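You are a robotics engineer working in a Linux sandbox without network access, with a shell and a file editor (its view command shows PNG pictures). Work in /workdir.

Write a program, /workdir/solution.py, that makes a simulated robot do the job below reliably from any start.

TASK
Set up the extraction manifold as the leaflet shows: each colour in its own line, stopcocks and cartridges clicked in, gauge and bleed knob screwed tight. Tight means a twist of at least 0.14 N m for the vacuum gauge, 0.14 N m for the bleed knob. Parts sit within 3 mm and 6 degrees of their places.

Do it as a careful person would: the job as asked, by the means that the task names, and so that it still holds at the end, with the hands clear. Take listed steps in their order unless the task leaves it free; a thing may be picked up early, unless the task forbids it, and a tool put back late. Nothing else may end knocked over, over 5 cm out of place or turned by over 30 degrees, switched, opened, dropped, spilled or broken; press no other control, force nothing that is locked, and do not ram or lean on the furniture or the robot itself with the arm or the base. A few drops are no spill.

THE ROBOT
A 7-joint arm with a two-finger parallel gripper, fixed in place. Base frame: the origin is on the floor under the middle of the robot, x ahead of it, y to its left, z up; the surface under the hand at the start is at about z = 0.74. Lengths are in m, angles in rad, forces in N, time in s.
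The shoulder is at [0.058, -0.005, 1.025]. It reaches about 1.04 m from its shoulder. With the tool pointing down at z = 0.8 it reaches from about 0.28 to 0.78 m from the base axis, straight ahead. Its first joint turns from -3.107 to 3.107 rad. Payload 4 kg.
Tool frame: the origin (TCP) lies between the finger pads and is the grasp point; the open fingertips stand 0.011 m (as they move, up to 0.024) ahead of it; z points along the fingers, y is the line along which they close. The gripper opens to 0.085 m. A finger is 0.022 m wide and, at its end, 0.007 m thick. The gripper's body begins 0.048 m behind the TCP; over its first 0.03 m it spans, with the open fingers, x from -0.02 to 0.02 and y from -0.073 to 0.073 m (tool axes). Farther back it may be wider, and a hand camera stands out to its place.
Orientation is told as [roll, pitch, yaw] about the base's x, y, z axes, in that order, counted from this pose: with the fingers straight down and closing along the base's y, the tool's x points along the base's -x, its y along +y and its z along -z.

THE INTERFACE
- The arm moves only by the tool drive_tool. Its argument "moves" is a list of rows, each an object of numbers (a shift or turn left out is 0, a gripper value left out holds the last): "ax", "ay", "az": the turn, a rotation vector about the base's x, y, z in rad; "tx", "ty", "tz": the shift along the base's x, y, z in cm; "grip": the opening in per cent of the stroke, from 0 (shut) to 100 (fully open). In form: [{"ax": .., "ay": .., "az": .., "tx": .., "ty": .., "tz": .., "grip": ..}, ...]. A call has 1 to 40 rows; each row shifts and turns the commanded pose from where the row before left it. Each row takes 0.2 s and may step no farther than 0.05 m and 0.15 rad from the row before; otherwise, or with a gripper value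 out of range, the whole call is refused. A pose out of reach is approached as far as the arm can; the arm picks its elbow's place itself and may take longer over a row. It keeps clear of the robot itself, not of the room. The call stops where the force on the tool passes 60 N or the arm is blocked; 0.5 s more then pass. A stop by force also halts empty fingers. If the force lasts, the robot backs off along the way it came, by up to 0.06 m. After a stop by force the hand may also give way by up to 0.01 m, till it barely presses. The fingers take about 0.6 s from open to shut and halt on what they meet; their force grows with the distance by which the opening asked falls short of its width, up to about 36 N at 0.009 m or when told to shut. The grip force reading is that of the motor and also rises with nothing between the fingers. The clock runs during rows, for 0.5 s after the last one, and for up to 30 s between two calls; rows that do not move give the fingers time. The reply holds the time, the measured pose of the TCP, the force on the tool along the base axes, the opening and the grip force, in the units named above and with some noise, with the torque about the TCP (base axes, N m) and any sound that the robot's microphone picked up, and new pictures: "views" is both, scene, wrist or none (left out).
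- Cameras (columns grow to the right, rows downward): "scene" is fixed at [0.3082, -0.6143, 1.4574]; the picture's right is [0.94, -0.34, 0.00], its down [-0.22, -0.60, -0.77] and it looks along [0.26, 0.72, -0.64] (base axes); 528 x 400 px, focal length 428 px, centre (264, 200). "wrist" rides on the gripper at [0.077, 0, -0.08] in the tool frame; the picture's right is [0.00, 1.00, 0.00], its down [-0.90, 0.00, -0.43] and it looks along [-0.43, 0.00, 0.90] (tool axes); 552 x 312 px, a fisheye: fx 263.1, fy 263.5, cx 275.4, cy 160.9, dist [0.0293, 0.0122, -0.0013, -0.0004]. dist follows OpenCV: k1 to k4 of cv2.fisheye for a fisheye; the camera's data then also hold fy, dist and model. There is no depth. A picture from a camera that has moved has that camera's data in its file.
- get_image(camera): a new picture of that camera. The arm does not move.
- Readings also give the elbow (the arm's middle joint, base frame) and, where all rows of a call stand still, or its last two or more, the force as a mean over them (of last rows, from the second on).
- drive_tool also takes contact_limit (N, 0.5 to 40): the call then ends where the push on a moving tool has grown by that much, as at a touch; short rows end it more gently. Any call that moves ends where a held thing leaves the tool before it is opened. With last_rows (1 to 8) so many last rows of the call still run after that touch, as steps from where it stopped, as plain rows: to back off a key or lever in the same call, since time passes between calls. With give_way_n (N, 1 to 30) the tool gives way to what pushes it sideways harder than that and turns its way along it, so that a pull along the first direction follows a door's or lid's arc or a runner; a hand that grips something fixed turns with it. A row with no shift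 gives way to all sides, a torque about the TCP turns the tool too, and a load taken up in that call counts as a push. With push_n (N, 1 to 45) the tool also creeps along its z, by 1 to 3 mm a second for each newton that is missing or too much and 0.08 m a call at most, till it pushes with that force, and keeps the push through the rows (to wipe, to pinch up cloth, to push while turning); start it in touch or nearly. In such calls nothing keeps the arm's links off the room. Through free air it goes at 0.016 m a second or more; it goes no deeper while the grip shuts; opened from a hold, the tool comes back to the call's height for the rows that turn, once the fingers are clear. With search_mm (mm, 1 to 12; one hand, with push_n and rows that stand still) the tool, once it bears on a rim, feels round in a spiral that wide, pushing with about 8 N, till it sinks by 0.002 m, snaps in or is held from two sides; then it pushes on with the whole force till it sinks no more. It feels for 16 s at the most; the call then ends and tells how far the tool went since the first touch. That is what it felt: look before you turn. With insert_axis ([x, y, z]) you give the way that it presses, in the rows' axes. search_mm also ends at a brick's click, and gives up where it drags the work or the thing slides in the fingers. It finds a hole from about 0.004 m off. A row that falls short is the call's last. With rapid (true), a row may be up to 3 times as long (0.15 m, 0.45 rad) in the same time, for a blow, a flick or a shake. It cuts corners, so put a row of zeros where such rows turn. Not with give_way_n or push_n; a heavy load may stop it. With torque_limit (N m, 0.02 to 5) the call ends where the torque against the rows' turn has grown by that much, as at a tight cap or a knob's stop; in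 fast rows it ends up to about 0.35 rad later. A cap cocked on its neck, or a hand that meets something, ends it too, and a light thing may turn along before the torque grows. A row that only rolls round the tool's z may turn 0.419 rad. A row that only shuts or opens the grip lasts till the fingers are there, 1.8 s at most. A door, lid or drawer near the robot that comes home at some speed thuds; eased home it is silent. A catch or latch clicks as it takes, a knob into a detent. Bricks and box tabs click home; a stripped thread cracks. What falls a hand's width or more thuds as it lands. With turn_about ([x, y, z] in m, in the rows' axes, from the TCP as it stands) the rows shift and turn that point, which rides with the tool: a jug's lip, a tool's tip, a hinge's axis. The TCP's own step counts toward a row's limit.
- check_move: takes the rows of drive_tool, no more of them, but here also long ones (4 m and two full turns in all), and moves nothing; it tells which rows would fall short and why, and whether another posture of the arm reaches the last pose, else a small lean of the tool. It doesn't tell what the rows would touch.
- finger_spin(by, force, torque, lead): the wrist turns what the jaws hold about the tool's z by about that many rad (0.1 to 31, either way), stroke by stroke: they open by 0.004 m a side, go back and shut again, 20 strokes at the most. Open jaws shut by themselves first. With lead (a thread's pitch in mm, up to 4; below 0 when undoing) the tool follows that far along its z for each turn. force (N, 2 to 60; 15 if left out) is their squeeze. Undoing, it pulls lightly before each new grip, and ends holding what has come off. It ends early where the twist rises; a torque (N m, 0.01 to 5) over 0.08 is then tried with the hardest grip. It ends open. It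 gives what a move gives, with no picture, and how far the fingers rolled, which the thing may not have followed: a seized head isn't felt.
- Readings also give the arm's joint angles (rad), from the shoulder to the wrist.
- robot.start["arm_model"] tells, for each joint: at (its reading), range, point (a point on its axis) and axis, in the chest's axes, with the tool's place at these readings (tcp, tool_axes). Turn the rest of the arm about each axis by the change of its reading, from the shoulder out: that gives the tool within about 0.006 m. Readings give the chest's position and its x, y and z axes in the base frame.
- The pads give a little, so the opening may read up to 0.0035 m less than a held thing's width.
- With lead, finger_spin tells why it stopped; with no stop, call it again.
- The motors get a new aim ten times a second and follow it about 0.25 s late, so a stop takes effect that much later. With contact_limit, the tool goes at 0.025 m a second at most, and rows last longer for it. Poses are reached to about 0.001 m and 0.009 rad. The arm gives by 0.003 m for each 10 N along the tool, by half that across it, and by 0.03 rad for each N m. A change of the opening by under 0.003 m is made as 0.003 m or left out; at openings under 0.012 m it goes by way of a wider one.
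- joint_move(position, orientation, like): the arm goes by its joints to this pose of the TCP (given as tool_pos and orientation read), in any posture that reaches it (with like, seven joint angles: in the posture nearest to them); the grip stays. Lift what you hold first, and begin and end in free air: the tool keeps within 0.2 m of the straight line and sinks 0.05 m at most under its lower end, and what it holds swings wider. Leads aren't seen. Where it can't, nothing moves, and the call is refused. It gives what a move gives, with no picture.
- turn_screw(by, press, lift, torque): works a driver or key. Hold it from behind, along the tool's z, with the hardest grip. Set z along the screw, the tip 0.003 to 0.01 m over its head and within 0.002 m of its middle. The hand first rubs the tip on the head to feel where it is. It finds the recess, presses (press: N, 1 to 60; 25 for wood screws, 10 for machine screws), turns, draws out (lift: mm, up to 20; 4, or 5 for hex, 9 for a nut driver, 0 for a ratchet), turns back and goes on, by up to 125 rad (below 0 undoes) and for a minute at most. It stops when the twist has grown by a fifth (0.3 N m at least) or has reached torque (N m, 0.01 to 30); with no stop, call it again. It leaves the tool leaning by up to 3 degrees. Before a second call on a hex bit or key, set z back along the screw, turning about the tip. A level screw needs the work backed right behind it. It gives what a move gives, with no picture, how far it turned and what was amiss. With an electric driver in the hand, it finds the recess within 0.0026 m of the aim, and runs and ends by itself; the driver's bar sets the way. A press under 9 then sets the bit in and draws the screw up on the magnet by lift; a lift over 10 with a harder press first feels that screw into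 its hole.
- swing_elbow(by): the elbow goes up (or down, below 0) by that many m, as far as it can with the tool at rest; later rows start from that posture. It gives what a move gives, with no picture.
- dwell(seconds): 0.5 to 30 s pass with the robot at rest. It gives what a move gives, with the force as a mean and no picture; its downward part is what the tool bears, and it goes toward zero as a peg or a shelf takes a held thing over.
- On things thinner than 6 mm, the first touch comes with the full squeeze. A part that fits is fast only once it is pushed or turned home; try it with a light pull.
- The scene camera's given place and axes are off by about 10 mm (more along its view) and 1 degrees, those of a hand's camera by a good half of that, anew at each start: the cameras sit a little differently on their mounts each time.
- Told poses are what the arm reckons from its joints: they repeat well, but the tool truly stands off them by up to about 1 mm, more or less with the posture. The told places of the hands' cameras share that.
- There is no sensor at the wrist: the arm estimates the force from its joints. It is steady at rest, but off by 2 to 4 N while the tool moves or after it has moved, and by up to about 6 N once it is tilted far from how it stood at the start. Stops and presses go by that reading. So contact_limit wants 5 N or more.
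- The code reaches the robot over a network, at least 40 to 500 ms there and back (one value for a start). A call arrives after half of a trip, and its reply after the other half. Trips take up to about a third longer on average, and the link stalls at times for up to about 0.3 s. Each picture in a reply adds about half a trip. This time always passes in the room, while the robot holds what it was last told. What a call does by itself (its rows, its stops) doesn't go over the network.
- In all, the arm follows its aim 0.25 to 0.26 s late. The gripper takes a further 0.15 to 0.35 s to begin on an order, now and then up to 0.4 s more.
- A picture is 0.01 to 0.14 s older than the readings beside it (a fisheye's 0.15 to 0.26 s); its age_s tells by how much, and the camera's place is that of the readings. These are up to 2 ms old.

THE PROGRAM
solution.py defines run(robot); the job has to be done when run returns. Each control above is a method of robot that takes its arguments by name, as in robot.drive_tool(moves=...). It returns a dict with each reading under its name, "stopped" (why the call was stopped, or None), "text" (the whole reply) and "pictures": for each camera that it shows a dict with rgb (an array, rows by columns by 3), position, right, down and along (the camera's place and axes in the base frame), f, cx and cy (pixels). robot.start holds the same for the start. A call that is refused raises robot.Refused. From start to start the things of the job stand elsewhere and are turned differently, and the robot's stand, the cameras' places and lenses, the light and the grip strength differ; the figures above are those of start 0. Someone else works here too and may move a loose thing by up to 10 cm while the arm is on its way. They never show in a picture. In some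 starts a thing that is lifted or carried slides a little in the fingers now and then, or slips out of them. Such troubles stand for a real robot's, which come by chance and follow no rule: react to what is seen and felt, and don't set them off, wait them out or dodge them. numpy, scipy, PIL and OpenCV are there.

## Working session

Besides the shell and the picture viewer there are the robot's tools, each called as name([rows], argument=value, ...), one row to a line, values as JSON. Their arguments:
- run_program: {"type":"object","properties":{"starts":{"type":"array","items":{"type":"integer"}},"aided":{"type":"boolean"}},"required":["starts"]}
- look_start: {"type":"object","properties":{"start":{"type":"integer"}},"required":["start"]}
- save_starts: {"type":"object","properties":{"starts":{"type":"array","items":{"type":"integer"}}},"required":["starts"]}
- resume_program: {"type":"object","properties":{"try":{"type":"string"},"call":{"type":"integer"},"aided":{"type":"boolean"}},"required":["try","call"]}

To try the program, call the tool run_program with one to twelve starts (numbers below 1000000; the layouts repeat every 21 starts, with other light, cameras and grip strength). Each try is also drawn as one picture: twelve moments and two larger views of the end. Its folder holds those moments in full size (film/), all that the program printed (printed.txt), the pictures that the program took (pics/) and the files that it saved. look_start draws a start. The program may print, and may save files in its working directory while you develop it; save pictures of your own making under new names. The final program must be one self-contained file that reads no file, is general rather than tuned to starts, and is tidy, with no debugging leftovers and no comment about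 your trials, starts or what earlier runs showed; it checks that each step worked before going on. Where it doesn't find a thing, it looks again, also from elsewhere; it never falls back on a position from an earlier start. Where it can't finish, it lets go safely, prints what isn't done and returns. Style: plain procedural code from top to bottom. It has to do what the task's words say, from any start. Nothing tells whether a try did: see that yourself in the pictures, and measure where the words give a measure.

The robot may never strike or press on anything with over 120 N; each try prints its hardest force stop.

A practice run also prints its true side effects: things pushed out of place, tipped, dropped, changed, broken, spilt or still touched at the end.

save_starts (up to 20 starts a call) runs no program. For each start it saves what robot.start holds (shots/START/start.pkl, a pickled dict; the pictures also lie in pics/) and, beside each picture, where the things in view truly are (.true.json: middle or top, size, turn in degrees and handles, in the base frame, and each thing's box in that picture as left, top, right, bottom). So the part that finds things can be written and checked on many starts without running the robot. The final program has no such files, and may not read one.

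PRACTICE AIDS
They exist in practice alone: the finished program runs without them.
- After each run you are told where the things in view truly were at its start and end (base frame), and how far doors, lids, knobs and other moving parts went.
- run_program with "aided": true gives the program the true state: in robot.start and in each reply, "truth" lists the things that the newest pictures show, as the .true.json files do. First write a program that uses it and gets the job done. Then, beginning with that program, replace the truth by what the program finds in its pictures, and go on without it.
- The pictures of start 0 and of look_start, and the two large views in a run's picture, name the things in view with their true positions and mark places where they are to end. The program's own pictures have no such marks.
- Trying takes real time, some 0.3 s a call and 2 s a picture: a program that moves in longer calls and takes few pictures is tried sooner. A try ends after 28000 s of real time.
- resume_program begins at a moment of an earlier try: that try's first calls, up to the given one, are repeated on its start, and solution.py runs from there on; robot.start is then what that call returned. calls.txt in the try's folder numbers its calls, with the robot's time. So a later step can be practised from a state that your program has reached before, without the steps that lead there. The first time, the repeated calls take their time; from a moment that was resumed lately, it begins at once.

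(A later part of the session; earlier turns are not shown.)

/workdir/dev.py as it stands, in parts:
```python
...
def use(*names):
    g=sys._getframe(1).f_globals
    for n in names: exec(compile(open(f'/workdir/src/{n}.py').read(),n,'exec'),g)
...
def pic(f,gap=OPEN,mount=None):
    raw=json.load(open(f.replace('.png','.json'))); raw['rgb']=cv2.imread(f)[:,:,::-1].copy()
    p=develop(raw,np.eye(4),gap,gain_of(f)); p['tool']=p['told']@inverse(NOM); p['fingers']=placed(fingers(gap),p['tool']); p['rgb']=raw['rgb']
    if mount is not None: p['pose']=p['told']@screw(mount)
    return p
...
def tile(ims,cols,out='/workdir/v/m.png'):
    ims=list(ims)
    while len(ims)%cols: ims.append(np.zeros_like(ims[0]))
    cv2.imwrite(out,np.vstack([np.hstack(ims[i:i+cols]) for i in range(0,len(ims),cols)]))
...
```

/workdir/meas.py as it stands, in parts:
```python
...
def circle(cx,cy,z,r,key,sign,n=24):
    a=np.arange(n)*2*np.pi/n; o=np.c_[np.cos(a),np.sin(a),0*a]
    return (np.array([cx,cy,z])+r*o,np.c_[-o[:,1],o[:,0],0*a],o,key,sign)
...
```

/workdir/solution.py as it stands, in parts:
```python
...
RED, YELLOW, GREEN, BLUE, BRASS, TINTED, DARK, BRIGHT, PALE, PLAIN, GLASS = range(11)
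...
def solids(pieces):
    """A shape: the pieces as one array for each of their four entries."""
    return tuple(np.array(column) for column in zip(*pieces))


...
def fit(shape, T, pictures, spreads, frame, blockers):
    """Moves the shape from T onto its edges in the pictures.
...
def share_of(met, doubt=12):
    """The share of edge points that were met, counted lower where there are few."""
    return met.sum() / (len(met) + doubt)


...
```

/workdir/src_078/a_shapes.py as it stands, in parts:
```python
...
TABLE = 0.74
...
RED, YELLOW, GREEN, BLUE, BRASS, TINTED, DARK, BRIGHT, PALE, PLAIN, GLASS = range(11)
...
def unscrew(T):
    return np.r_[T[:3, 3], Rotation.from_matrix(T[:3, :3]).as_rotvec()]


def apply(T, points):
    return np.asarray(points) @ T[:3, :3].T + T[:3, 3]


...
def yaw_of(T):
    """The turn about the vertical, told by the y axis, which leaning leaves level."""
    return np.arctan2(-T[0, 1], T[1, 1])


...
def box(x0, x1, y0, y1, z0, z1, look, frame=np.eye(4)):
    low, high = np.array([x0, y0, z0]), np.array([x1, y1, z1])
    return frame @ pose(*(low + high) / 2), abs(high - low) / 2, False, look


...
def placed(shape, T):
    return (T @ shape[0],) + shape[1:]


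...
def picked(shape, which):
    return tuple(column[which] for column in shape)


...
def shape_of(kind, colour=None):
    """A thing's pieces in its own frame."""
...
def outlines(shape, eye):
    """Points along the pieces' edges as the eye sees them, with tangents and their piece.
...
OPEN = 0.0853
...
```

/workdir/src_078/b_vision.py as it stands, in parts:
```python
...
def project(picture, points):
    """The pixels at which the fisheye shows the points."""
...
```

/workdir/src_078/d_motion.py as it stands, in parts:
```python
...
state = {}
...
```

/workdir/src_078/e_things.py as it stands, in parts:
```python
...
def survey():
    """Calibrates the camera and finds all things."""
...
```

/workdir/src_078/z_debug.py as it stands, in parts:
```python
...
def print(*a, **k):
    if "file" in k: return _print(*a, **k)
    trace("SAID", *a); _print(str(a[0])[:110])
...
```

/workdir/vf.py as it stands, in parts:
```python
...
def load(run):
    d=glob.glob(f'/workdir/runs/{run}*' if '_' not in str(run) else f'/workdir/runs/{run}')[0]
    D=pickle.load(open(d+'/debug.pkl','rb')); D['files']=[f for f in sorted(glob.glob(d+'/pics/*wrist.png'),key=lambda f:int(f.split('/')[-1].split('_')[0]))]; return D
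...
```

```bash
cd /workdir; ls runs/079_start7015/pics | wc -l; ls runs/079_start7015/pics | head -40; cat mont.py; cat dry.py; cat tight.py
```

```text
294
000_scene.json
000_scene.png
000_wrist.json
000_wrist.png
003_wrist.json
003_wrist.png
006_wrist.json
006_wrist.png
008_wrist.json
008_wrist.png
011_wrist.json
011_wrist.png
013_wrist.json
013_wrist.png
016_wrist.json
016_wrist.png
018_wrist.json
018_wrist.png
021_wrist.json
021_wrist.png
033_wrist.json
033_wrist.png
036_wrist.json
036_wrist.png
038_wrist.json
038_wrist.png
041_wrist.json
041_wrist.png
043_wrist.json
043_wrist.png
046_wrist.json
046_wrist.png
049_wrist.json
049_wrist.png
052_wrist.json
052_wrist.png
056_wrist.json
056_wrist.png
059_wrist.json
059_wrist.png
import sys,cv2,numpy as np,glob
def mont(files,out,cols=3,scale=1,rot=False):
    ims=[]
    for f in files:
        im=cv2.imread(f)
        if rot: im=im[::-1,::-1].copy()
        if scale!=1: im=cv2.resize(im,None,fx=scale,fy=scale,interpolation=cv2.INTER_CUBIC)
        cv2.putText(im,f.split('/')[-1][:-4],(3,14),0,0.45,(255,0,255),1); ims.append(im)
    h=max(i.shape[0] for i in ims); w=max(i.shape[1] for i in ims)
    ims=[cv2.copyMakeBorder(i,0,h-i.shape[0],0,w-i.shape[1],0) for i in ims]
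    while len(ims)%cols: ims.append(np.zeros_like(ims[0]))
    cv2.imwrite(out,np.vstack([np.hstack(ims[i:i+cols]) for i in range(0,len(ims),cols)]))
if __name__=='__main__':
    mont(sys.argv[4:],'v/m.png',int(sys.argv[1]),float(sys.argv[2]),sys.argv[3]=='r')
# dry.py FROM TO : the planner on recombined layouts, with a robot that does what it is told
from dev import *
use('c_search','d_motion','e_things','f_job')
import copy
np.set_printoptions(precision=3,suppress=True,linewidth=170)
L=pickle.load(open('/workdir/layouts.pkl','rb')); LOGS=[]
VERB=os.environ.get('V'); HARD=os.environ.get('HARD')
def trace(*a):
    if a[0] in('TROUBLE','make room','make way','make room early','slide','   WAY OUT'): LOGS.append(' '.join(map(str,a[:3])))
    if VERB and a[0] not in ('   trouble','   LOW'): _print(*a)
_print=print
def print(*a):
    LOGS.append('SAID '+str(a[0]))
def trace_step(*a): pass
trace_route=trace_reply=trace_fit=trace_seat=trace_picture=trace_step
DBG={'reply':None}
def trace_grasp(name,way): state['gap']=way.width
def put(T):
    state['tool']=T; state['joints']=posture(T)
    if state['held']: state['things'][state['held']]=T@state['hold']
def move(*goals,gap=None,**o):
    if goals: put(goals[-1])
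    if gap is not None: state['gap']=min(gap,OPEN)
    return {'stopped':None}
def travel(g): put(g)
carry=travel
def jaws(g): state['gap']=min(max(g,0.008),OPEN)
def photograph(): return None
def locate(n): pass
def recheck(*a): return np.ones(200,bool)
def regard_hold(p): return True
def sits(n): return True
_put_down=put_down
def put_down(T):
    n=state['held']; _put_down(T); state['things'][n]=T
def set_in(name):
    hover(name); move(lined_up(name)); state['on'][name]=(PARTS[name[0]].host,)
    if name[0]=='cartridge': state['held']=None; state['things'][name]=seat_of(name)
def handle_turn(name): return wrap(yaw_of(inverse(seat_of(name))@state['things'][name]))
def clicks(): return True
def screw_tight(name):
    state['held']=None; state['things'][name]=raised(seat_of(name),0.0805-PARTS[name[0]].height)
def survey(): pass
SMALL=('stopcock','cup','gauge','bleed knob')
def corner(s): return np.array([s['area'][0][0]-0.025,s['end']])
def layout(seed):
    rng=np.random.default_rng(seed)
    while True:
        a,b=(copy.deepcopy(L[k][1]) for k in rng.integers(21,size=2))
        s=b; t={n:T for n,T in b['things'].items() if n[0] in('leaflet','apparatus','holder')}; on={}
        state.clear(); state.update(s); state.update(things=t,on=on,fallen=set(),missed=collections.Counter(),held=None)
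        d=corner(b)-corner(a); f,e=corner(b)
        def free(n,T,m,kind=None):
            body=outside_of(kind or n,0.008); P=apply(T,body[:,:3]); sh=obstacles(); sh=picked(sh,sh[0][:,2,3]>TABLE)
            return P[:,0].min()>f+.012 and P[:,1].max()<e-.012 and clearance(body,T,sh)>m
        ok=True
        for n in (('chamber',),('rack',),('lid',),('carrier',)):
            for k in range(60):
                src=a if rng.random()<.6 else L[rng.integers(21)][1]
                if HARD and n[0]=='chamber': src=L[rng.choice([0,6,20,18,0,6,20,3,4])][1]
                T0=pose(*(corner(b)-corner(src)))@src['things'][n]
                yaw=rng.uniform(0,6.28) if n[0] in('lid','carrier') and rng.random()<.6 else rng.normal(0,.12)+np.pi*(n[0]=='chamber' and rng.random()<.1)
                T=pose(*rng.normal(0,.02,2))@T0@pose(yaw=yaw)
                if free(n,T,.02) and .36<np.hypot(*T[:2,3])<(.8 if HARD and n[0]=='chamber' else .85): break
            else: ok=False; break
            t[n]=T
        if not ok: continue
        for kind,row in ROWS.items():
            for line,slot in enumerate(rng.permutation(4)): t[kind,line]=t['rack',]@pose(SLOTS[slot],row,.004); on[kind,line]=('rack',)
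        for n in [n for n in STEPS if n[0] in SMALL]:
            for k in range(200):
                src=L[rng.integers(21)][1]; m=(n[0],int(rng.integers(4)))[:len(n)]; T0=src['things'][m]; mid=middle_of(n[0],T0)
                if floor_under(n[0],T0)>TABLE or mid[2]>TABLE+.027 or stands(T0) and T0[2,3]>TABLE+.003: continue
                p=mid[:2]+corner(b)-corner(src)+rng.normal(0,.02,2)
                T=pose(*p,yaw=rng.uniform(0,6.28))@pose(*-mid[:2])@T0
                if free(n,T,.003) and .34<np.hypot(*p)<.86 and (abs(apply(inverse(t['chamber',]),[*p,0])[:2])>[.108,.045]).any(): break
            else: ok=False; break
            t[n]=T
        if ok: break
    put(pose(.45,.1,1.1)@DOWN); state['gap']=OPEN
def job():
    steps=list(STEPS)
    try:
        bring_chamber()
        while steps: install(steps[0]); steps.pop(0)
    except Stuck as e: return str(e)
if __name__=='__main__':
    for seed in range(int(sys.argv[1]),int(sys.argv[2])):
        layout(seed); LOGS.clear(); t0=time.process_time()
        try: r=job()
        except Exception as e:
            import traceback; r='CRASH '+traceback.format_exc()[-300:]
        _print(seed,'FAIL '+r if r else 'ok','%.0fs'%(time.process_time()-t0),dict(collections.Counter(' '.join(l.split()[:2]) if not l.startswith('slide') else 'slide' for l in LOGS if not l.startswith('SAID'))),flush=True)
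# tight.py real | FROM TO : how near each planned grasp comes to a loose neighbour
import sys
args=sys.argv[1:]
exec(open('/workdir/dry.py').read().split("if __name__")[0])
NEAR=[]
def trace_grasp(name,way):
    state['gap']=way.width
    for o,T in state['things'].items():
        if o==name or o[0] not in PARTS or o in state['on'] : continue
        sh=placed(shape_of(*o),T)
        c=min(clearance(hand(round(way.width+.011,3)),pose(*off)@way.tool,sh) for off in (0*way.back,.012*way.back,.03*way.back,.06*way.back))
        if c<0.006: NEAR.append('%s>%s%s %.1f'%(''.join(map(str,name))[:4],o[0][:4],'^' if stands(T) else '',c*1000))
def real(k):
    s=copy.deepcopy(L[k][1]); state.clear(); state.update(s); state.update(fallen=set(),missed=collections.Counter(),held=None)
    put(pose(.45,.1,1.1)@DOWN); state['gap']=OPEN
for k in range(int(args[1]),int(args[2])):
    (real if args[0]=='real' else layout)(k); LOGS.clear(); NEAR.clear(); t0=time.process_time()
    r=job()
    _print(k,'FAIL '+r if r else 'ok','%.0fs'%(time.process_time()-t0),NEAR,dict(collections.Counter(' '.join(l.split()[:2]) if not l.startswith('slide') else 'slide' for l in LOGS if not l.startswith('SAID'))),flush=True)
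```

```bash
cd /workdir && cat src/b_vision.py | sed -n 1,157p; sed -n 520,535p runs/079_start7015/calls.txt | cut -c1-260
```

```text
# ---------------------------------------------------------------- pictures

def whitening(rgb, gain):
    """The gains that turn the table grey, sought near these; without any, it is the picture's prevailing colour."""
    sample = rgb[10:200:3, 40:-40:3].reshape(-1, 3)
    sample = sample[(sample.min(1) > 0.15) & (sample.max(1) < 0.95)]
    gains = sample.max(1)[:, None] / sample
    gain = np.median(gains, axis=0) if gain is None else gain
    for tolerance in (0.12, 0.06):
        grey = np.ptp(sample * gain, axis=1) < tolerance * (sample * gain).max(1)
        if grey.sum() > 50:
            gain = np.median(gains[grey], axis=0)
    return gain


def develop(raw, tool, gap, gain):
    """A hand camera's picture as layers (each colour, any colour, lightness) with its pose."""
    rgb = raw["rgb"].astype(np.float32) / 255
    gain = whitening(rgb, gain)
    rgb = cv2.GaussianBlur(np.minimum(rgb * gain, 1), (0, 0), 0.6)
    hue, saturation, value = cv2.split(cv2.cvtColor(rgb, cv2.COLOR_RGB2HSV))
    layers = [saturation * value * np.clip(2 - 2 * abs((hue - middle + 180) % 360 - 180) / width, 0, 1)
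              for middle, width in HUES]
    u, _, vt = np.linalg.svd(np.array([raw["right"], raw["down"], raw["along"]], float).T)
    told = pose(*raw["position"])
    told[:3, :3] = u @ vt
    return {"layers": np.array(layers + [saturation * value, rgb.mean(2)], np.float32), "gain": gain,
            "told": told, "pose": told, "fingers": placed(fingers(gap), tool), "dist": raw["dist"],
            "focal": np.array([raw["f"], raw["fy"]]), "centre": np.array([raw["cx"], raw["cy"]])}


def project(picture, points):
    """The pixels at which the fisheye shows the points."""
    q = apply(inverse(picture["pose"]), points)
    radius = np.hypot(q[..., 0], q[..., 1]) + 1e-9
    angle = np.arctan2(radius, q[..., 2])
    a2, (k1, k2, k3, k4) = np.minimum(angle * angle, 2), picture["dist"]
    bent = angle * (1 + a2 * (k1 + a2 * (k2 + a2 * (k3 + a2 * k4))))
    return picture["centre"] + picture["focal"] * q[..., :2] * (bent / radius)[..., None]


def framed(picture, pixels, border=4):
    """Whether the pixels lie in the usable part of the picture."""
    height, width = picture["layers"].shape[1:]
    u, v = pixels[..., 0], pixels[..., 1]
    return ((u > border) & (u < width - border) & (v > border) & (v < height - border)
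            & (np.hypot(u - width / 2, v - height / 2) < 0.52 * width))


def in_front(shape, eye, points):
    """The opaque pieces that might hide some of the points, and the first piece in any case."""
    middle = points.mean(0)
    way, offsets = middle - eye, shape[0][:, :3, 3] - eye
    aside = offsets - np.clip(offsets @ way / (way @ way), 0, 1)[:, None] * way
    spread = np.linalg.norm(points - middle, axis=1).max()
    near = np.linalg.norm(aside, axis=1) < np.linalg.norm(shape[1], axis=1) + spread
    near[0] = True
    return picked(shape, near & (shape[3] != GLASS))


def measure(picture, shape, reach, blockers):
    """Looks for the shape's edges within reach (pixels).

    Gives their points, their offsets in pixels, the offsets' change with the points, and
    whether an edge was found.
    """
    eye = picture["pose"][:3, 3]
    points, across, looks = edges(shape, eye)
    if not len(points):
        return points, np.zeros(0), points, np.zeros(0, bool)
    pixels = project(picture, points)
    normal = project(picture, points + across) - pixels
    length = np.linalg.norm(normal, axis=1)[:, None]
    normal /= length
    free = framed(picture, pixels)
    blockers = in_front(joined([picture["fingers"]] + blockers), eye, points)
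    for side in (-1.5, 1.5):
        free &= cast(blockers, eye, points + side * across / length)[1] > 1
    points, looks, pixels, normal = points[free], looks[free], pixels[free], normal[free]
    if not len(points):
        return points, np.zeros(0), points, np.zeros(0, bool)
    steps, each = np.arange(-reach - 2.5, reach + 2.51, 0.5), np.arange(len(points))
    where = (pixels[:, None] + steps[:, None] * normal[:, None]).astype(np.float32)
    profiles = np.array([cv2.remap(layer, where, None, cv2.INTER_LINEAR, borderMode=cv2.BORDER_REPLICATE)
                         for layer in picture["layers"]])
    own, light, steps = profiles[np.minimum(looks, DARK), each], profiles[DARK], steps[4:-4]
    drop, darkening = own[:, 3:-5] - own[:, 5:-3], light[:, 3:-5] - light[:, 5:-3]
    purity = np.maximum(own - 0.01, 0) / (light + 0.1)
    shaded = -0.6 * darkening * np.clip((purity[:, :-8] - purity[:, 8:]) / 0.06, 0, 1)
    drop[looks < BRASS] = np.maximum(drop, shaded)[looks < BRASS]
    drop[looks == DARK] *= -1
    drop[looks == PALE] = np.maximum(drop, -0.25 * drop)[looks == PALE]
    drop[looks == BRASS] = np.maximum(drop, np.maximum(0.6 * darkening, -0.3 * darkening))[looks == BRASS]
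    peaks = (drop[:, 1:-1] >= drop[:, :-2]) & (drop[:, 1:-1] >= drop[:, 2:])
    best = (peaks * drop[:, 1:-1] / (1 + (steps[1:-1] / reach) ** 2)).argmax(1) + 1
    before, peak, after = (drop[each, best + k] for k in (-1, 0, 1))
    offsets = steps[best] + 0.25 * np.clip((after - before) / (2 * peak - before - after + 1e-6), -1, 1)
    found = peaks[each, best - 1] & (peak > 0.025)
    slopes = np.stack([((project(picture, points + 1e-4 * axis) - pixels) * normal).sum(1) / 1e-4
                       for axis in np.eye(3)], 1)
    return points, offsets, slopes, found


def equations(sighting, frame, reach):
    """Weighted rows that tell the sighting's offsets from a small screw in the frame, and the weights."""
    points, offsets, slopes, found = sighting
    slopes = slopes @ frame[:3, :3]
    rows = np.c_[slopes, np.cross(apply(inverse(frame), points), slopes)]
    weight = found * np.sqrt(min(1, 40 / max(found.sum(), 1))) / max(0.4, reach / 4)
    return rows * weight[:, None], offsets * weight, weight


def solve(rows, offsets, spreads, so_far):
    """The step that explains most of the offsets, keeping the sum of steps within its spreads."""
    trust, step = np.ones(len(offsets)), np.zeros(len(spreads))
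    scale = 1.5 * np.median(abs(offsets[offsets != 0])) if offsets.any() else 1
    for shrink in (1, 0.8, 0.6, 0.5):
        trust = 1 / (1 + ((offsets - rows @ step) / max(scale * shrink * 2, 0.3)) ** 2)
        scaled = rows * spreads
        step = spreads * np.linalg.solve(scaled.T @ (scaled * trust[:, None]) + np.eye(len(spreads)),
                                         scaled.T @ (trust * offsets) - so_far / np.maximum(spreads, 1e-9))
    return step


def fit(shape, T, pictures, spreads, frame, blockers):
    """Moves the shape from T onto its edges in the pictures.

    The spreads tell how far it may shift along and turn about the axes of the frame. Besides, all
    edges may show a little too far out or in, and each of several pictures may be a little off.
    Gives the pose and, for each edge point, whether it was met.
    """
    spreads = np.r_[spreads, 0.3, [0.0006 * (len(pictures) > 1)] * 3 * len(pictures)]
    total, start = np.zeros(len(spreads)), inverse(frame) @ T
    pixel = min(apart(picture["pose"], frame) / picture["focal"][0] for picture in pictures)
    for reach in np.clip(np.round(np.array([0.007, 0.005, 0.003, 0.0015, 0]) / pixel), 1.5, 12):
        parts = []
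        for i, picture in enumerate(pictures):
            own = slice(7 + 3 * i, 10 + 3 * i)
            here = frame @ pose(*total[own])
            sighting = measure(picture, placed(shape, here @ screw(total[:6]) @ start), reach, blockers)
            by_thing, offsets, weights = equations(sighting, here @ pose(*total[:3]), reach)
            rows = np.zeros((len(offsets), len(total)))
            rows[:, :6], rows[:, 6], rows[:, own] = by_thing, weights, by_thing[:, :3]
            parts.append((rows, offsets, sighting[3] & (abs(sighting[1]) < 0.9)))
        rows, offsets, met = joined(parts)
        if len(offsets) < 8:
            return T, np.zeros(0, bool)
        total[6] = 0
        total = total + solve(rows, offsets, spreads, total)
    return frame @ screw(total[:6]) @ start, met


def share_of(met, doubt=12):
    """The share of edge points that were met, counted lower where there are few."""
    return met.sum() / (len(met) + doubt)
520 1586.4 s drive_tool
521 1591.1 s joint_move
522 1592.1 s drive_tool
523 1593.0 s drive_tool
524 1594.4 s drive_tool
525 1595.3 s drive_tool
526 1596.9 s drive_tool
527 1598.6 s drive_tool
528 1600.0 s drive_tool
529 1601.5 s drive_tool
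530 1611.6 s joint_move
531 1613.0 s drive_tool
532 1613.8 s drive_tool
533 1614.8 s drive_tool
534 1621.3 s joint_move
535 1622.2 s drive_tool
```

```bash
cd /workdir && cat dev.py; cat sv.py; cat vf.py; ls runs/079_start7015/pics | grep png | tr '\n' ' '; cat runs/079_start7015/pics/021_wrist.json; cat runs/079_start7015/printed.txt | cut -c1-200
```

```text
import glob,json,sys,time,pickle
def use(*names):
    g=sys._getframe(1).f_globals
    for n in names: exec(compile(open(f'/workdir/src/{n}.py').read(),n,'exec'),g)
use('a_shapes','b_vision')
np.set_printoptions(precision=4,suppress=True,linewidth=170)
NOM=np.eye(4); NOM[:3,3]=CAMERA; NOM[:3,:3]=np.array([[0,1,0],[-0.902,0,-0.432],[-0.432,0,0.902]]).T
import os
@functools.lru_cache(None)
def gain_in(d):
    f=d+'/001_wrist.png'
    fs=sorted(glob.glob(d+'/*wrist.png'),key=lambda f:int(f.split('/')[-1].split('_')[0]))
    return whitening(cv2.imread(fs[min(1,len(fs)-1)])[...,::-1].astype(np.float32)/255,None)
def gain_of(f): return gain_in(os.path.dirname(f))
def pic(f,gap=OPEN,mount=None):
    raw=json.load(open(f.replace('.png','.json'))); raw['rgb']=cv2.imread(f)[:,:,::-1].copy()
    p=develop(raw,np.eye(4),gap,gain_of(f)); p['tool']=p['told']@inverse(NOM); p['fingers']=placed(fingers(gap),p['tool']); p['rgb']=raw['rgb']
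    if mount is not None: p['pose']=p['told']@screw(mount)
    return p
M12=np.load('/workdir/mount12.npy')
def P(run,n,gap=OPEN,mount=M12): return pic(glob.glob(f'/workdir/runs/{run:03d}_*/pics/{n:03d}_wrist.png')[0],gap,mount)
def overlay(p,shapes,size=400,margin=12,blockers=[],text=''):
    ms=[measure(p,s,1.5,blockers) for s in shapes]; pts=np.concatenate([m[0] for m in ms]); good=np.concatenate([m[3]&(abs(m[1])<.9) for m in ms])
    uv=project(p,pts) if len(pts) else np.array([[0,0],[552,312.]])
    c=(uv.min(0)+uv.max(0))/2; h=np.ptp(uv,axis=0).max()/2+margin; k=size/(2*h)
    A=np.array([[k,0,size/2-k*c[0]],[0,k,size/2-k*c[1]]]); im=cv2.warpAffine(p['rgb'][:,:,::-1].copy(),A,(size,size),flags=cv2.INTER_CUBIC)
    for u,g in zip(uv@A[:,:2].T+A[:,2],good): cv2.circle(im,tuple(u.round().astype(int).tolist()),1,(255,255,0) if g else (255,0,255),-1)
    cv2.putText(im,text,(3,12),0,0.42,(0,0,0),3); cv2.putText(im,text,(3,12),0,0.42,(0,255,255),1)
    return im
def tile(ims,cols,out='/workdir/v/m.png'):
    ims=list(ims)
    while len(ims)%cols: ims.append(np.zeros_like(ims[0]))
    cv2.imwrite(out,np.vstack([np.hstack(ims[i:i+cols]) for i in range(0,len(ims),cols)]))
def lying(x,y,z,hub,roll,mid): return pose(x,y,z,hub,np.pi/2)@pose(z=-mid,yaw=roll)
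from dev import *
use('c_search')
def survey(s):
    d=glob.glob(f'runs/01[67]_start{s}')[0]
    return [pic(f) for f in sorted(glob.glob(d+'/pics/*wrist.png'))[-12:]],json.load(open(d+'/truth.json'))
def tpose(t):
    T=pose(*t['centre'][:2],.74,np.radians(t['yaw']))
    return T@pose(-.0315,-.01) if 'vacuum chamber' in t['name'] else T
S=[s for s in range(20) if s not in(17,18)]
# vf.py RUN(_startS) fit numbers...   (n:k = k-th picture; options size=, margin=, cols=)
from dev import *
use('c_search','d_motion')
def load(run):
    d=glob.glob(f'/workdir/runs/{run}*' if '_' not in str(run) else f'/workdir/runs/{run}')[0]
    D=pickle.load(open(d+'/debug.pkl','rb')); D['files']=[f for f in sorted(glob.glob(d+'/pics/*wrist.png'),key=lambda f:int(f.split('/')[-1].split('_')[0]))]; return D
def pics_of(D,n):
    out=[]
    for i,gap,P_,tool in D['fits'][n]['pics']:
        p=pic(D['files'][i],gap); p['pose']=P_; p['tool']=tool; p['fingers']=placed(fingers(gap),tool); p['gap']=gap; out.append(p)
    return out
def blockers_of(f): return [placed(shape_of(*k),T) for k,T in f['things'].items() if k!=f['name']] or []
if __name__=='__main__':
    o=dict(size=320,margin=14,cols=4); o.update({a.split('=')[0]:int(a.split('=')[1]) for a in sys.argv if '=' in a})
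    D=load(sys.argv[1]); ims=[]
    for a in sys.argv[2:]:
        if '=' in a: continue
        n,k=(list(map(int,a.split(':')))+[0])[:2]; f=D['fits'][n]; p=pics_of(D,n)[k]
        ims.append(overlay(p,[placed(shape_of(*f['name']),f['T'])],o['size'],o['margin'],blockers_of(f),'%s %s %s %.2f'%(a,f['tag'],f['name'],f['share'])))
    tile(ims,min(o['cols'],len(ims)))
000_scene.png 000_wrist.png 003_wrist.png 006_wrist.png 008_wrist.png 011_wrist.png 013_wrist.png 016_wrist.png 018_wrist.png 021_wrist.png 033_wrist.png 036_wrist.png 038_wrist.png 041_wrist.png 043_wrist.png 046_wrist.png 049_wrist.png 052_wrist.png 056_wrist.png 059_wrist.png 064_wrist.png 069_wrist.png 072_wrist.png 078_wrist.png 081_wrist.png 084_wrist.png 086_wrist.png 089_wrist.png 092_wrist.png 097_wrist.png 106_wrist.png 109_wrist.png 113_wrist.png 116_wrist.png 122_wrist.png 139_wrist.png 141_wrist.png 145_wrist.png 148_wrist.png 154_wrist.png 171_wrist.png 174_wrist.png 176_wrist.png 179_wrist.png 181_wrist.png 183_wrist.png 187_wrist.png 195_wrist.png 197_wrist.png 205_wrist.png 209_wrist.png 211_wrist.png 214_wrist.png 223_wrist.png 225_wrist.png 234_wrist.png 238_wrist.png 241_wrist.png 246_wrist.png 254_wrist.png 256_wrist.png 266_wrist.png 270_wrist.png 272_wrist.png 275_wrist.png 284_wrist.png 286_wrist.png 295_wrist.png 299_wrist.png 302_wrist.png 305_wrist.png 313_wrist.png 315_wrist.png 325_wrist.png 327_wrist.png 329_wrist.png 331_wrist.png 333_wrist.png 337_wrist.png 345_wrist.png 347_wrist.png 353_wrist.png 357_wrist.png 361_wrist.png 364_wrist.png 372_wrist.png 374_wrist.png 387_wrist.png 389_wrist.png 393_wrist.png 411_wrist.png 413_wrist.png 416_wrist.png 424_wrist.png 426_wrist.png 437_wrist.png 442_wrist.png 447_wrist.png 457_wrist.png 459_wrist.png 466_wrist.png 468_wrist.png 478_wrist.png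 480_wrist.png 493_wrist.png 497_wrist.png 502_wrist.png 516_wrist.png 520_wrist.png 526_wrist.png 535_wrist.png 539_wrist.png 543_wrist.png 545_wrist.png 549_wrist.png 553_wrist.png 559_wrist.png 572_wrist.png 576_wrist.png 581_wrist.png 590_wrist.png 594_wrist.png 599_wrist.png 601_wrist.png 605_wrist.png 609_wrist.png 614_wrist.png 627_wrist.png 631_wrist.png 636_wrist.png 646_wrist.png 650_wrist.png 654_wrist.png 656_wrist.png 660_wrist.png 664_wrist.png 669_wrist.png 683_wrist.png 687_wrist.png 692_wrist.png 701_wrist.png 705_wrist.png 709_wrist.png 711_wrist.png 715_wrist.png 719_wrist.png 725_wrist.png {"position": [0.4008, 0.1718, 1.1397], "right": [0.0027, -1.0, -0.0023], "down": [-1.0, -0.0027, 0.0008], "along": [-0.0008, 0.0023, -1.0], "f": 263.1, "cx": 275.4, "cy": 160.9, "fy": 263.5, "dist": [0.0293, 0.0122, -0.0013, -0.0004], "model": "fisheye", "age_s": 0.21}Trouble with the stopcock of the yellow line: the arm stopped short (stopped in row 6: the force on the tool changed by as much as was asked; the commanded pose now lies on the row's line, as far alon
Trouble with the stopcock of the yellow line: the arm stopped short (stopped in row 5: the force on the tool changed by as much as was asked; the commanded pose now lies on the row's line, as far alon
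Trouble with the stopcock of the yellow line: the arm stopped short (stopped in row 5: the force on the tool changed by as much as was asked; the commanded pose now lies on the row's line, as far alon
Trouble with the stopcock of the yellow line: the arm stopped short (stopped in row 5: the force on the tool changed by as much as was asked; the commanded pose now lies on the row's line, as far alon
Stopped at: stopcock of the yellow line: the arm stopped short (stopped in row 5: the force on the tool changed by as much as was asked; the commanded pose now lies on the row's line, as far along as 
```

```bash
cd /workdir && cat > rp.py <<'E'
# rp.py RUN_startS : replays the survey on a run's pictures, saves state
from dev import *
use('c_search','d_motion','e_things','f_job')
def trace(*a): pass
trace_fit=trace_picture=trace_route=trace
d='/workdir/runs/'+sys.argv[1]
files=sorted(glob.glob(d+'/pics/*wrist.png'),key=lambda f:int(f.split('/')[-1].split('_')[0]))[1:]
it=iter(files); taken=[]
def travel(g): pass
def photograph():
    p=pic(next(it)); p['pose']=p['told']@state['mount']; state['tool']=p['tool']; taken.append(p); return p
state.update(things={}, on={}, fallen=set(), missed=collections.Counter(), held=None, mount=np.eye(4), gain=None, room=[box(0.2, 1.2, -1, 1, 0.6, TABLE - 0.008, PLAIN)],gap=OPEN,tool=np.eye(4))
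survey()
print(len(taken),files[len(taken)-1])
for n,T in state['things'].items(): print(n,T[:3,3],round(np.degrees(yaw_of(T)),1))
print(state['area'],unscrew(state['mount']))
pickle.dump(state,open('/workdir/v/rp.pkl','wb'))
E
time python3 rp.py 079_start7015
```

```text
25 /workdir/runs/079_start7015/pics/086_wrist.png
('lid',) [0.4146 0.1409 0.74  ] 16.5
('carrier',) [0.4235 0.3362 0.74  ] 97.1
('chamber',) [0.636  0.1029 0.74  ] 93.5
('leaflet',) [ 0.7249 -0.1031  0.74  ] -2.5
('apparatus',) [ 0.6001 -0.4252  0.74  ] -0.0
('holder',) [ 0.5904 -0.1599  0.74  ] -90.0
('stopcock', 0) [ 0.6444 -0.0198  0.747 ] 136.3
('stopcock', 1) [ 0.5235 -0.0824  0.7469] 115.1
('stopcock', 2) [0.4526 0.0091 0.7469] 30.0
('stopcock', 3) [0.5404 0.0151 0.7469] -0.5
('gauge',) [ 0.3112 -0.0117  0.74  ] -0.0
('bleed knob',) [ 0.3888 -0.1826  0.74  ] -0.0
('cup', 0) [ 0.6385 -0.2767  0.74  ] -0.0
('cup', 1) [ 0.4309 -0.0873  0.74  ] -0.0
('cup', 2) [ 0.599 -0.372  0.74 ] -0.0
('cup', 3) [ 0.516  -0.1714  0.74  ] -0.0
('rack',) [0.6436 0.4299 0.74  ] -78.6
('tube', 0) [0.6716 0.4121 0.744 ] -78.6
('tube', 1) [0.6534 0.5022 0.744 ] -78.6
('tube', 2) [0.6807 0.367  0.744 ] -78.6
('tube', 3) [0.6625 0.4572 0.744 ] -78.6
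('cartridge', 0) [0.6337 0.3575 0.744 ] -78.6
('cartridge', 1) [0.6246 0.4026 0.744 ] -78.6
('cartridge', 2) [0.6064 0.4927 0.744 ] -78.6
('cartridge', 3) [0.6155 0.4477 0.744 ] -78.6
[[ 0.275  -0.5275]
 [ 0.91    0.5525]] [-0.0078  0.0032 -0.0012  0.0013  0.0049  0.0013]
real	0m56.078s
user	0m58.808s
sys	0m5.159s
```

```bash
cd /workdir && cat > t70.py <<'E'
from dev import *
use('c_search','d_motion')
S=pickle.load(open('v/rp.pkl','rb'))
d='runs/079_start7015/pics/'
ims=[]
sh=placed(shape_of('apparatus'),S['things']['apparatus',])
for n in sys.argv[1:]:
    p=pic(d+n+'_wrist.png'); p['pose']=p['told']@S['mount']
    im=cv2.resize(p['rgb'][:,:,::-1].copy(),None,fx=1.5,fy=1.5,interpolation=cv2.INTER_CUBIC)
    pts,_,_=outlines(sh,p['pose'][:3,3])
    q=apply(inverse(p['pose']),pts); pts=pts[q[:,2]>0]
    for u in project(p,pts)*1.5: cv2.circle(im,tuple(u.round().astype(int).tolist()),1,(255,0,255),-1)
    cv2.putText(im,n,(3,14),0,.5,(0,255,255),1)
    ims.append(im)
tile(ims,2)
E
python3 - <<'E'
import json,glob,numpy as np
for f in sorted(glob.glob('/workdir/runs/079_start7015/pics/*wrist.json')):
    j=json.load(open(f)); p=np.array(j['position']); w=np.array([.49,-.42,.79])-p; dd=np.linalg.norm(w); a=np.degrees(np.arccos(w@j['along']/dd))
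    if a<45 and dd<.55: print(f[-14:-11],p,round(dd,2),round(a))
E
```

```text
003 [ 0.451  -0.1003  1.1396] 0.48 43
041 [ 0.7403 -0.2877  1.1395] 0.45 39
043 [ 0.57   -0.2875  1.1396] 0.38 24
046 [ 0.4001 -0.2882  1.1396] 0.38 24
```

```bash
cd /workdir && python3 t70.py 043 046 041 003
```

```text
(no output)
```

View /workdir/v/m.png

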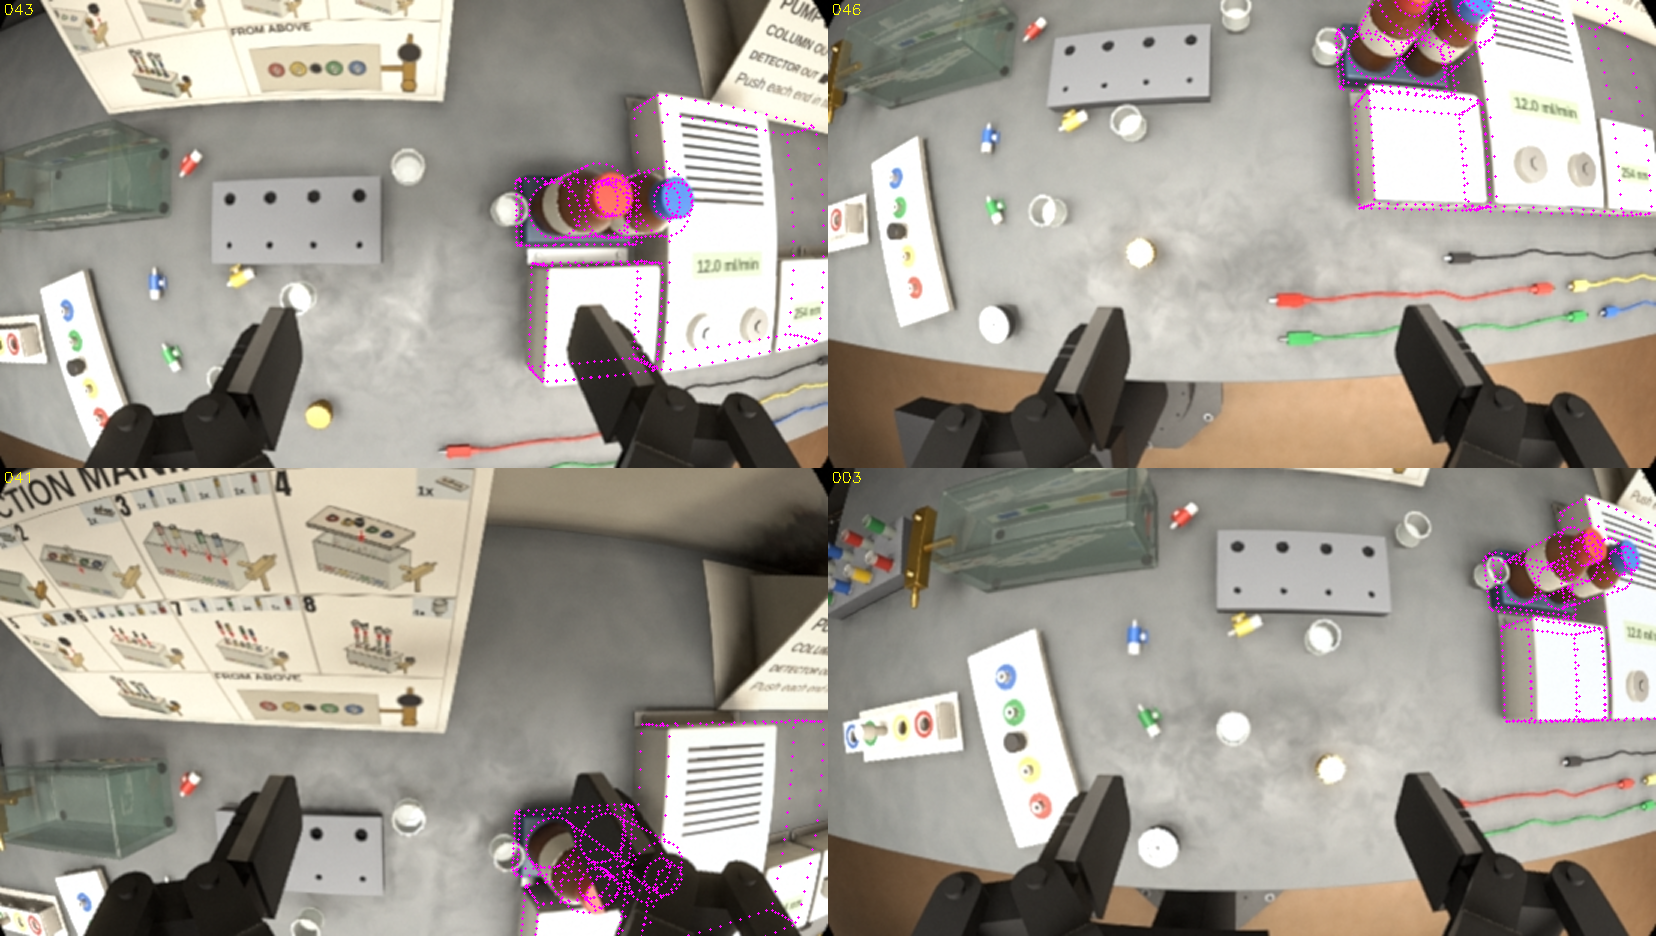

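```bash
cd /workdir && cat > t71.py <<'E'
from dev import *
use('c_search','d_motion')
S=pickle.load(open('v/rp.pkl','rb'))
d='runs/079_start7015/pics/'
ims=[]
A=S['things']['apparatus',]
sh=placed(picked(shape_of('apparatus'),[1,2]),A)
for n in sys.argv[1:]:
    p=pic(d+n+'_wrist.png'); p['pose']=p['told']@S['mount']
    pts,_,_=outlines(sh,p['pose'][:3,3]); uv=project(p,pts); c=(uv.min(0)+uv.max(0))/2; h=70; k=520/(2*h)
    M=np.array([[k,0,260-k*c[0]],[0,k,260-k*c[1]]]); im=cv2.warpAffine(p['rgb'][:,:,::-1].copy(),M,(520,520),flags=cv2.INTER_CUBIC)
    for u in uv@M[:,:2].T+M[:,2]: cv2.circle(im,tuple(u.round().astype(int).tolist()),1,(255,0,255),-1)
    cv2.putText(im,n,(3,14),0,.5,(0,255,255),1)
    ims.append(im)
tile(ims,3)
E
python3 t71.py 043 046 003; ls runs | tail -5; ls runs/080*/pics
```

```text
079_start7017
079_start7018
079_start7019
079_start7020
080_start7015
582_scene.json
582_scene.png
582_wrist.json
582_wrist.png
590_scene.json
590_scene.png
590_wrist.json
590_wrist.png
```

View /workdir/v/m.png

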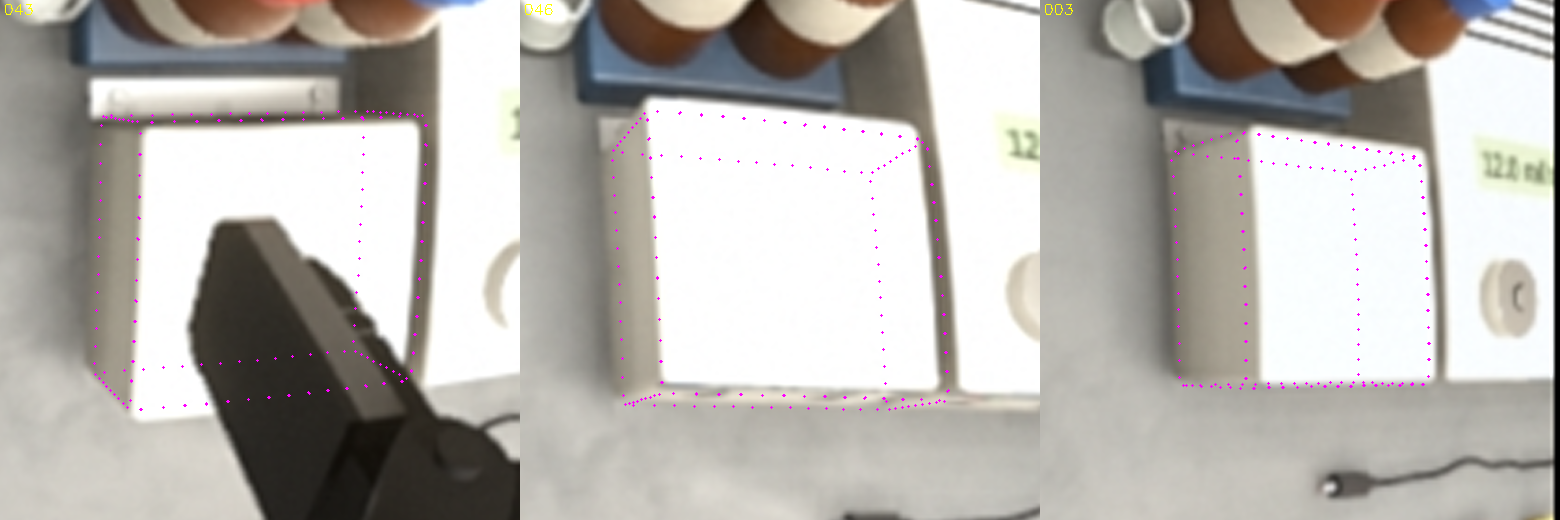

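```bash
cd /workdir && cat > t72.py <<'E'
from dev import *
use('c_search','d_motion')
from scipy.optimize import least_squares
S=pickle.load(open('v/rp.pkl','rb'))
d='runs/079_start7015/pics/'
A=S['things']['apparatus',]
ps=[]
for n in ('043','046','003'):
    p=pic(d+n+'_wrist.png'); p['pose']=p['told']@S['mount']; ps.append(p)
for h in (.05,.06,.065,.07,.08):
    sh=solids([box(-.166,-.054,-.11,.02,0,h-.0005,PLAIN),box(-.166,-.054,-.11,.02,h-.0005,h,BRIGHT)])
    T,met=fit(sh,A,ps,(.005,.005,.01,0,0,0),A,[])
    print(h,(T-A)[:3,3]*1000,share_of(met))
E
python3 t72.py; python3 mont.py 2 1.5 n runs/080_start7015/pics/*scene.png; cat runs/080_start7015/printed.txt | cut -c1-220; cat runs/080_start7015/solution.py | tail -30
```

```text
0.05 [ 0.71    5.9901 14.3373] 0.47767857142857145
0.06 [0.7044 5.7919 4.0713] 0.5491071428571429
0.065 [ 0.686   5.8693 -0.8222] 0.53125
0.07 [ 0.6941  5.8633 -5.7956] 0.5223214285714286
0.08 [ 0.7163 -1.5353  4.3062] 0.29910714285714285
clock: 1594.4
tool_pos: [0.4835, -0.3003, 0.7773]
orientation: [0.004, 0.778, -2.068]
ft_force: [2.8, 1.3, 1.9]
mean force: [2.64, 1.23, 2.05]
torque: [-0.18, 0.4, 0.16]
finger_gap: 0.0324
grip_force: 0.1
joint angles: [-1.0, 1.072, -0.007, 1.314, -0.698, 1.272, 2.459]
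elbow: [0.255, -0.3141, 1.2261]
joints allow a turn about the tool's z of: [5.76, -1.745]
chest position: [0.0001, 0.0, 1.0249]
chest axes: [[1.0, 0.0, 0.0], [0.0, 1.0, 0.0], [0.0, 0.0, 1.0]]
[0.4835, -0.3003, 0.7773] [0.004, 0.778, -2.068] [2.8, 1.3, 1.9] [-0.18, 0.4, 0.16] [-1.0, 1.072, -0.007, 1.314, -0.698, 1.272, 2.459] [0.255, -0.3141, 1.2261] 0.0324
rest [0.4835, -0.3004, 0.7773] [2.7, 1.2, 1.9] [-0.18, 0.4, 0.15]
0.3 [0.4836, -0.3003, 0.78] [0.004, 0.778, -2.068] [2.2, 2.1, 2.2] [-0.35, 0.36, 0.01] -0.007
0.3 [0.4834, -0.3003, 0.7834] [0.004, 0.778, -2.068] [1.8, 0.8, 2.8] [-0.34, 0.33, 0.05] -0.007
-0.2 [0.4834, -0.3005, 0.7814] [0.004, 0.778, -2.068] [1.3, 0.0, 1.9] [-0.16, 0.21, 0.18] -0.009
-0.2 [0.4835, -0.3001, 0.7795] [0.004, 0.778, -2.068] [1.4, 0.6, 2.2] [-0.29, 0.21, 0.28] -0.009
-0.2 [0.4836, -0.3, 0.7773] [0.004, 0.778, -2.068] [2.5, 0.8, 1.2] [-0.15, 0.25, 0.42] -0.009
-0.15 [0.4836, -0.3, 0.7764] [0.007, 0.775, -2.064] [0.9, 0.7, 3.3] [-0.32, 0.36, 0.19] -0.009
-0.15 [0.4836, -0.3, 0.776] [0.009, 0.771, -2.063] [1.0, 0.6, 4.2] [-0.4, 0.38, 0.21] -0.009
def run(robot):
    s = robot.start
    print(s["text"][:700])
    print(s["tool_pos"], s["orientation"], s["ft_force"], s["torque"], s["joint angles"], s["elbow"], s["finger_gap"])
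    r = robot.drive_tool(moves=[{}, {}, {}], views="both")
    print("rest", r["tool_pos"], r["ft_force"], r["torque"])
    for dz in (0.3, 0.3, -0.2, -0.2, -0.2, -0.15, -0.15):
        r = robot.drive_tool(moves=[{"tz": dz}, {}, {}, {}])
        print(dz, r["tool_pos"], r["orientation"], r["ft_force"], r["torque"], r["joint angles"][2])
    robot.drive_tool(moves=[{}], views="both")
```

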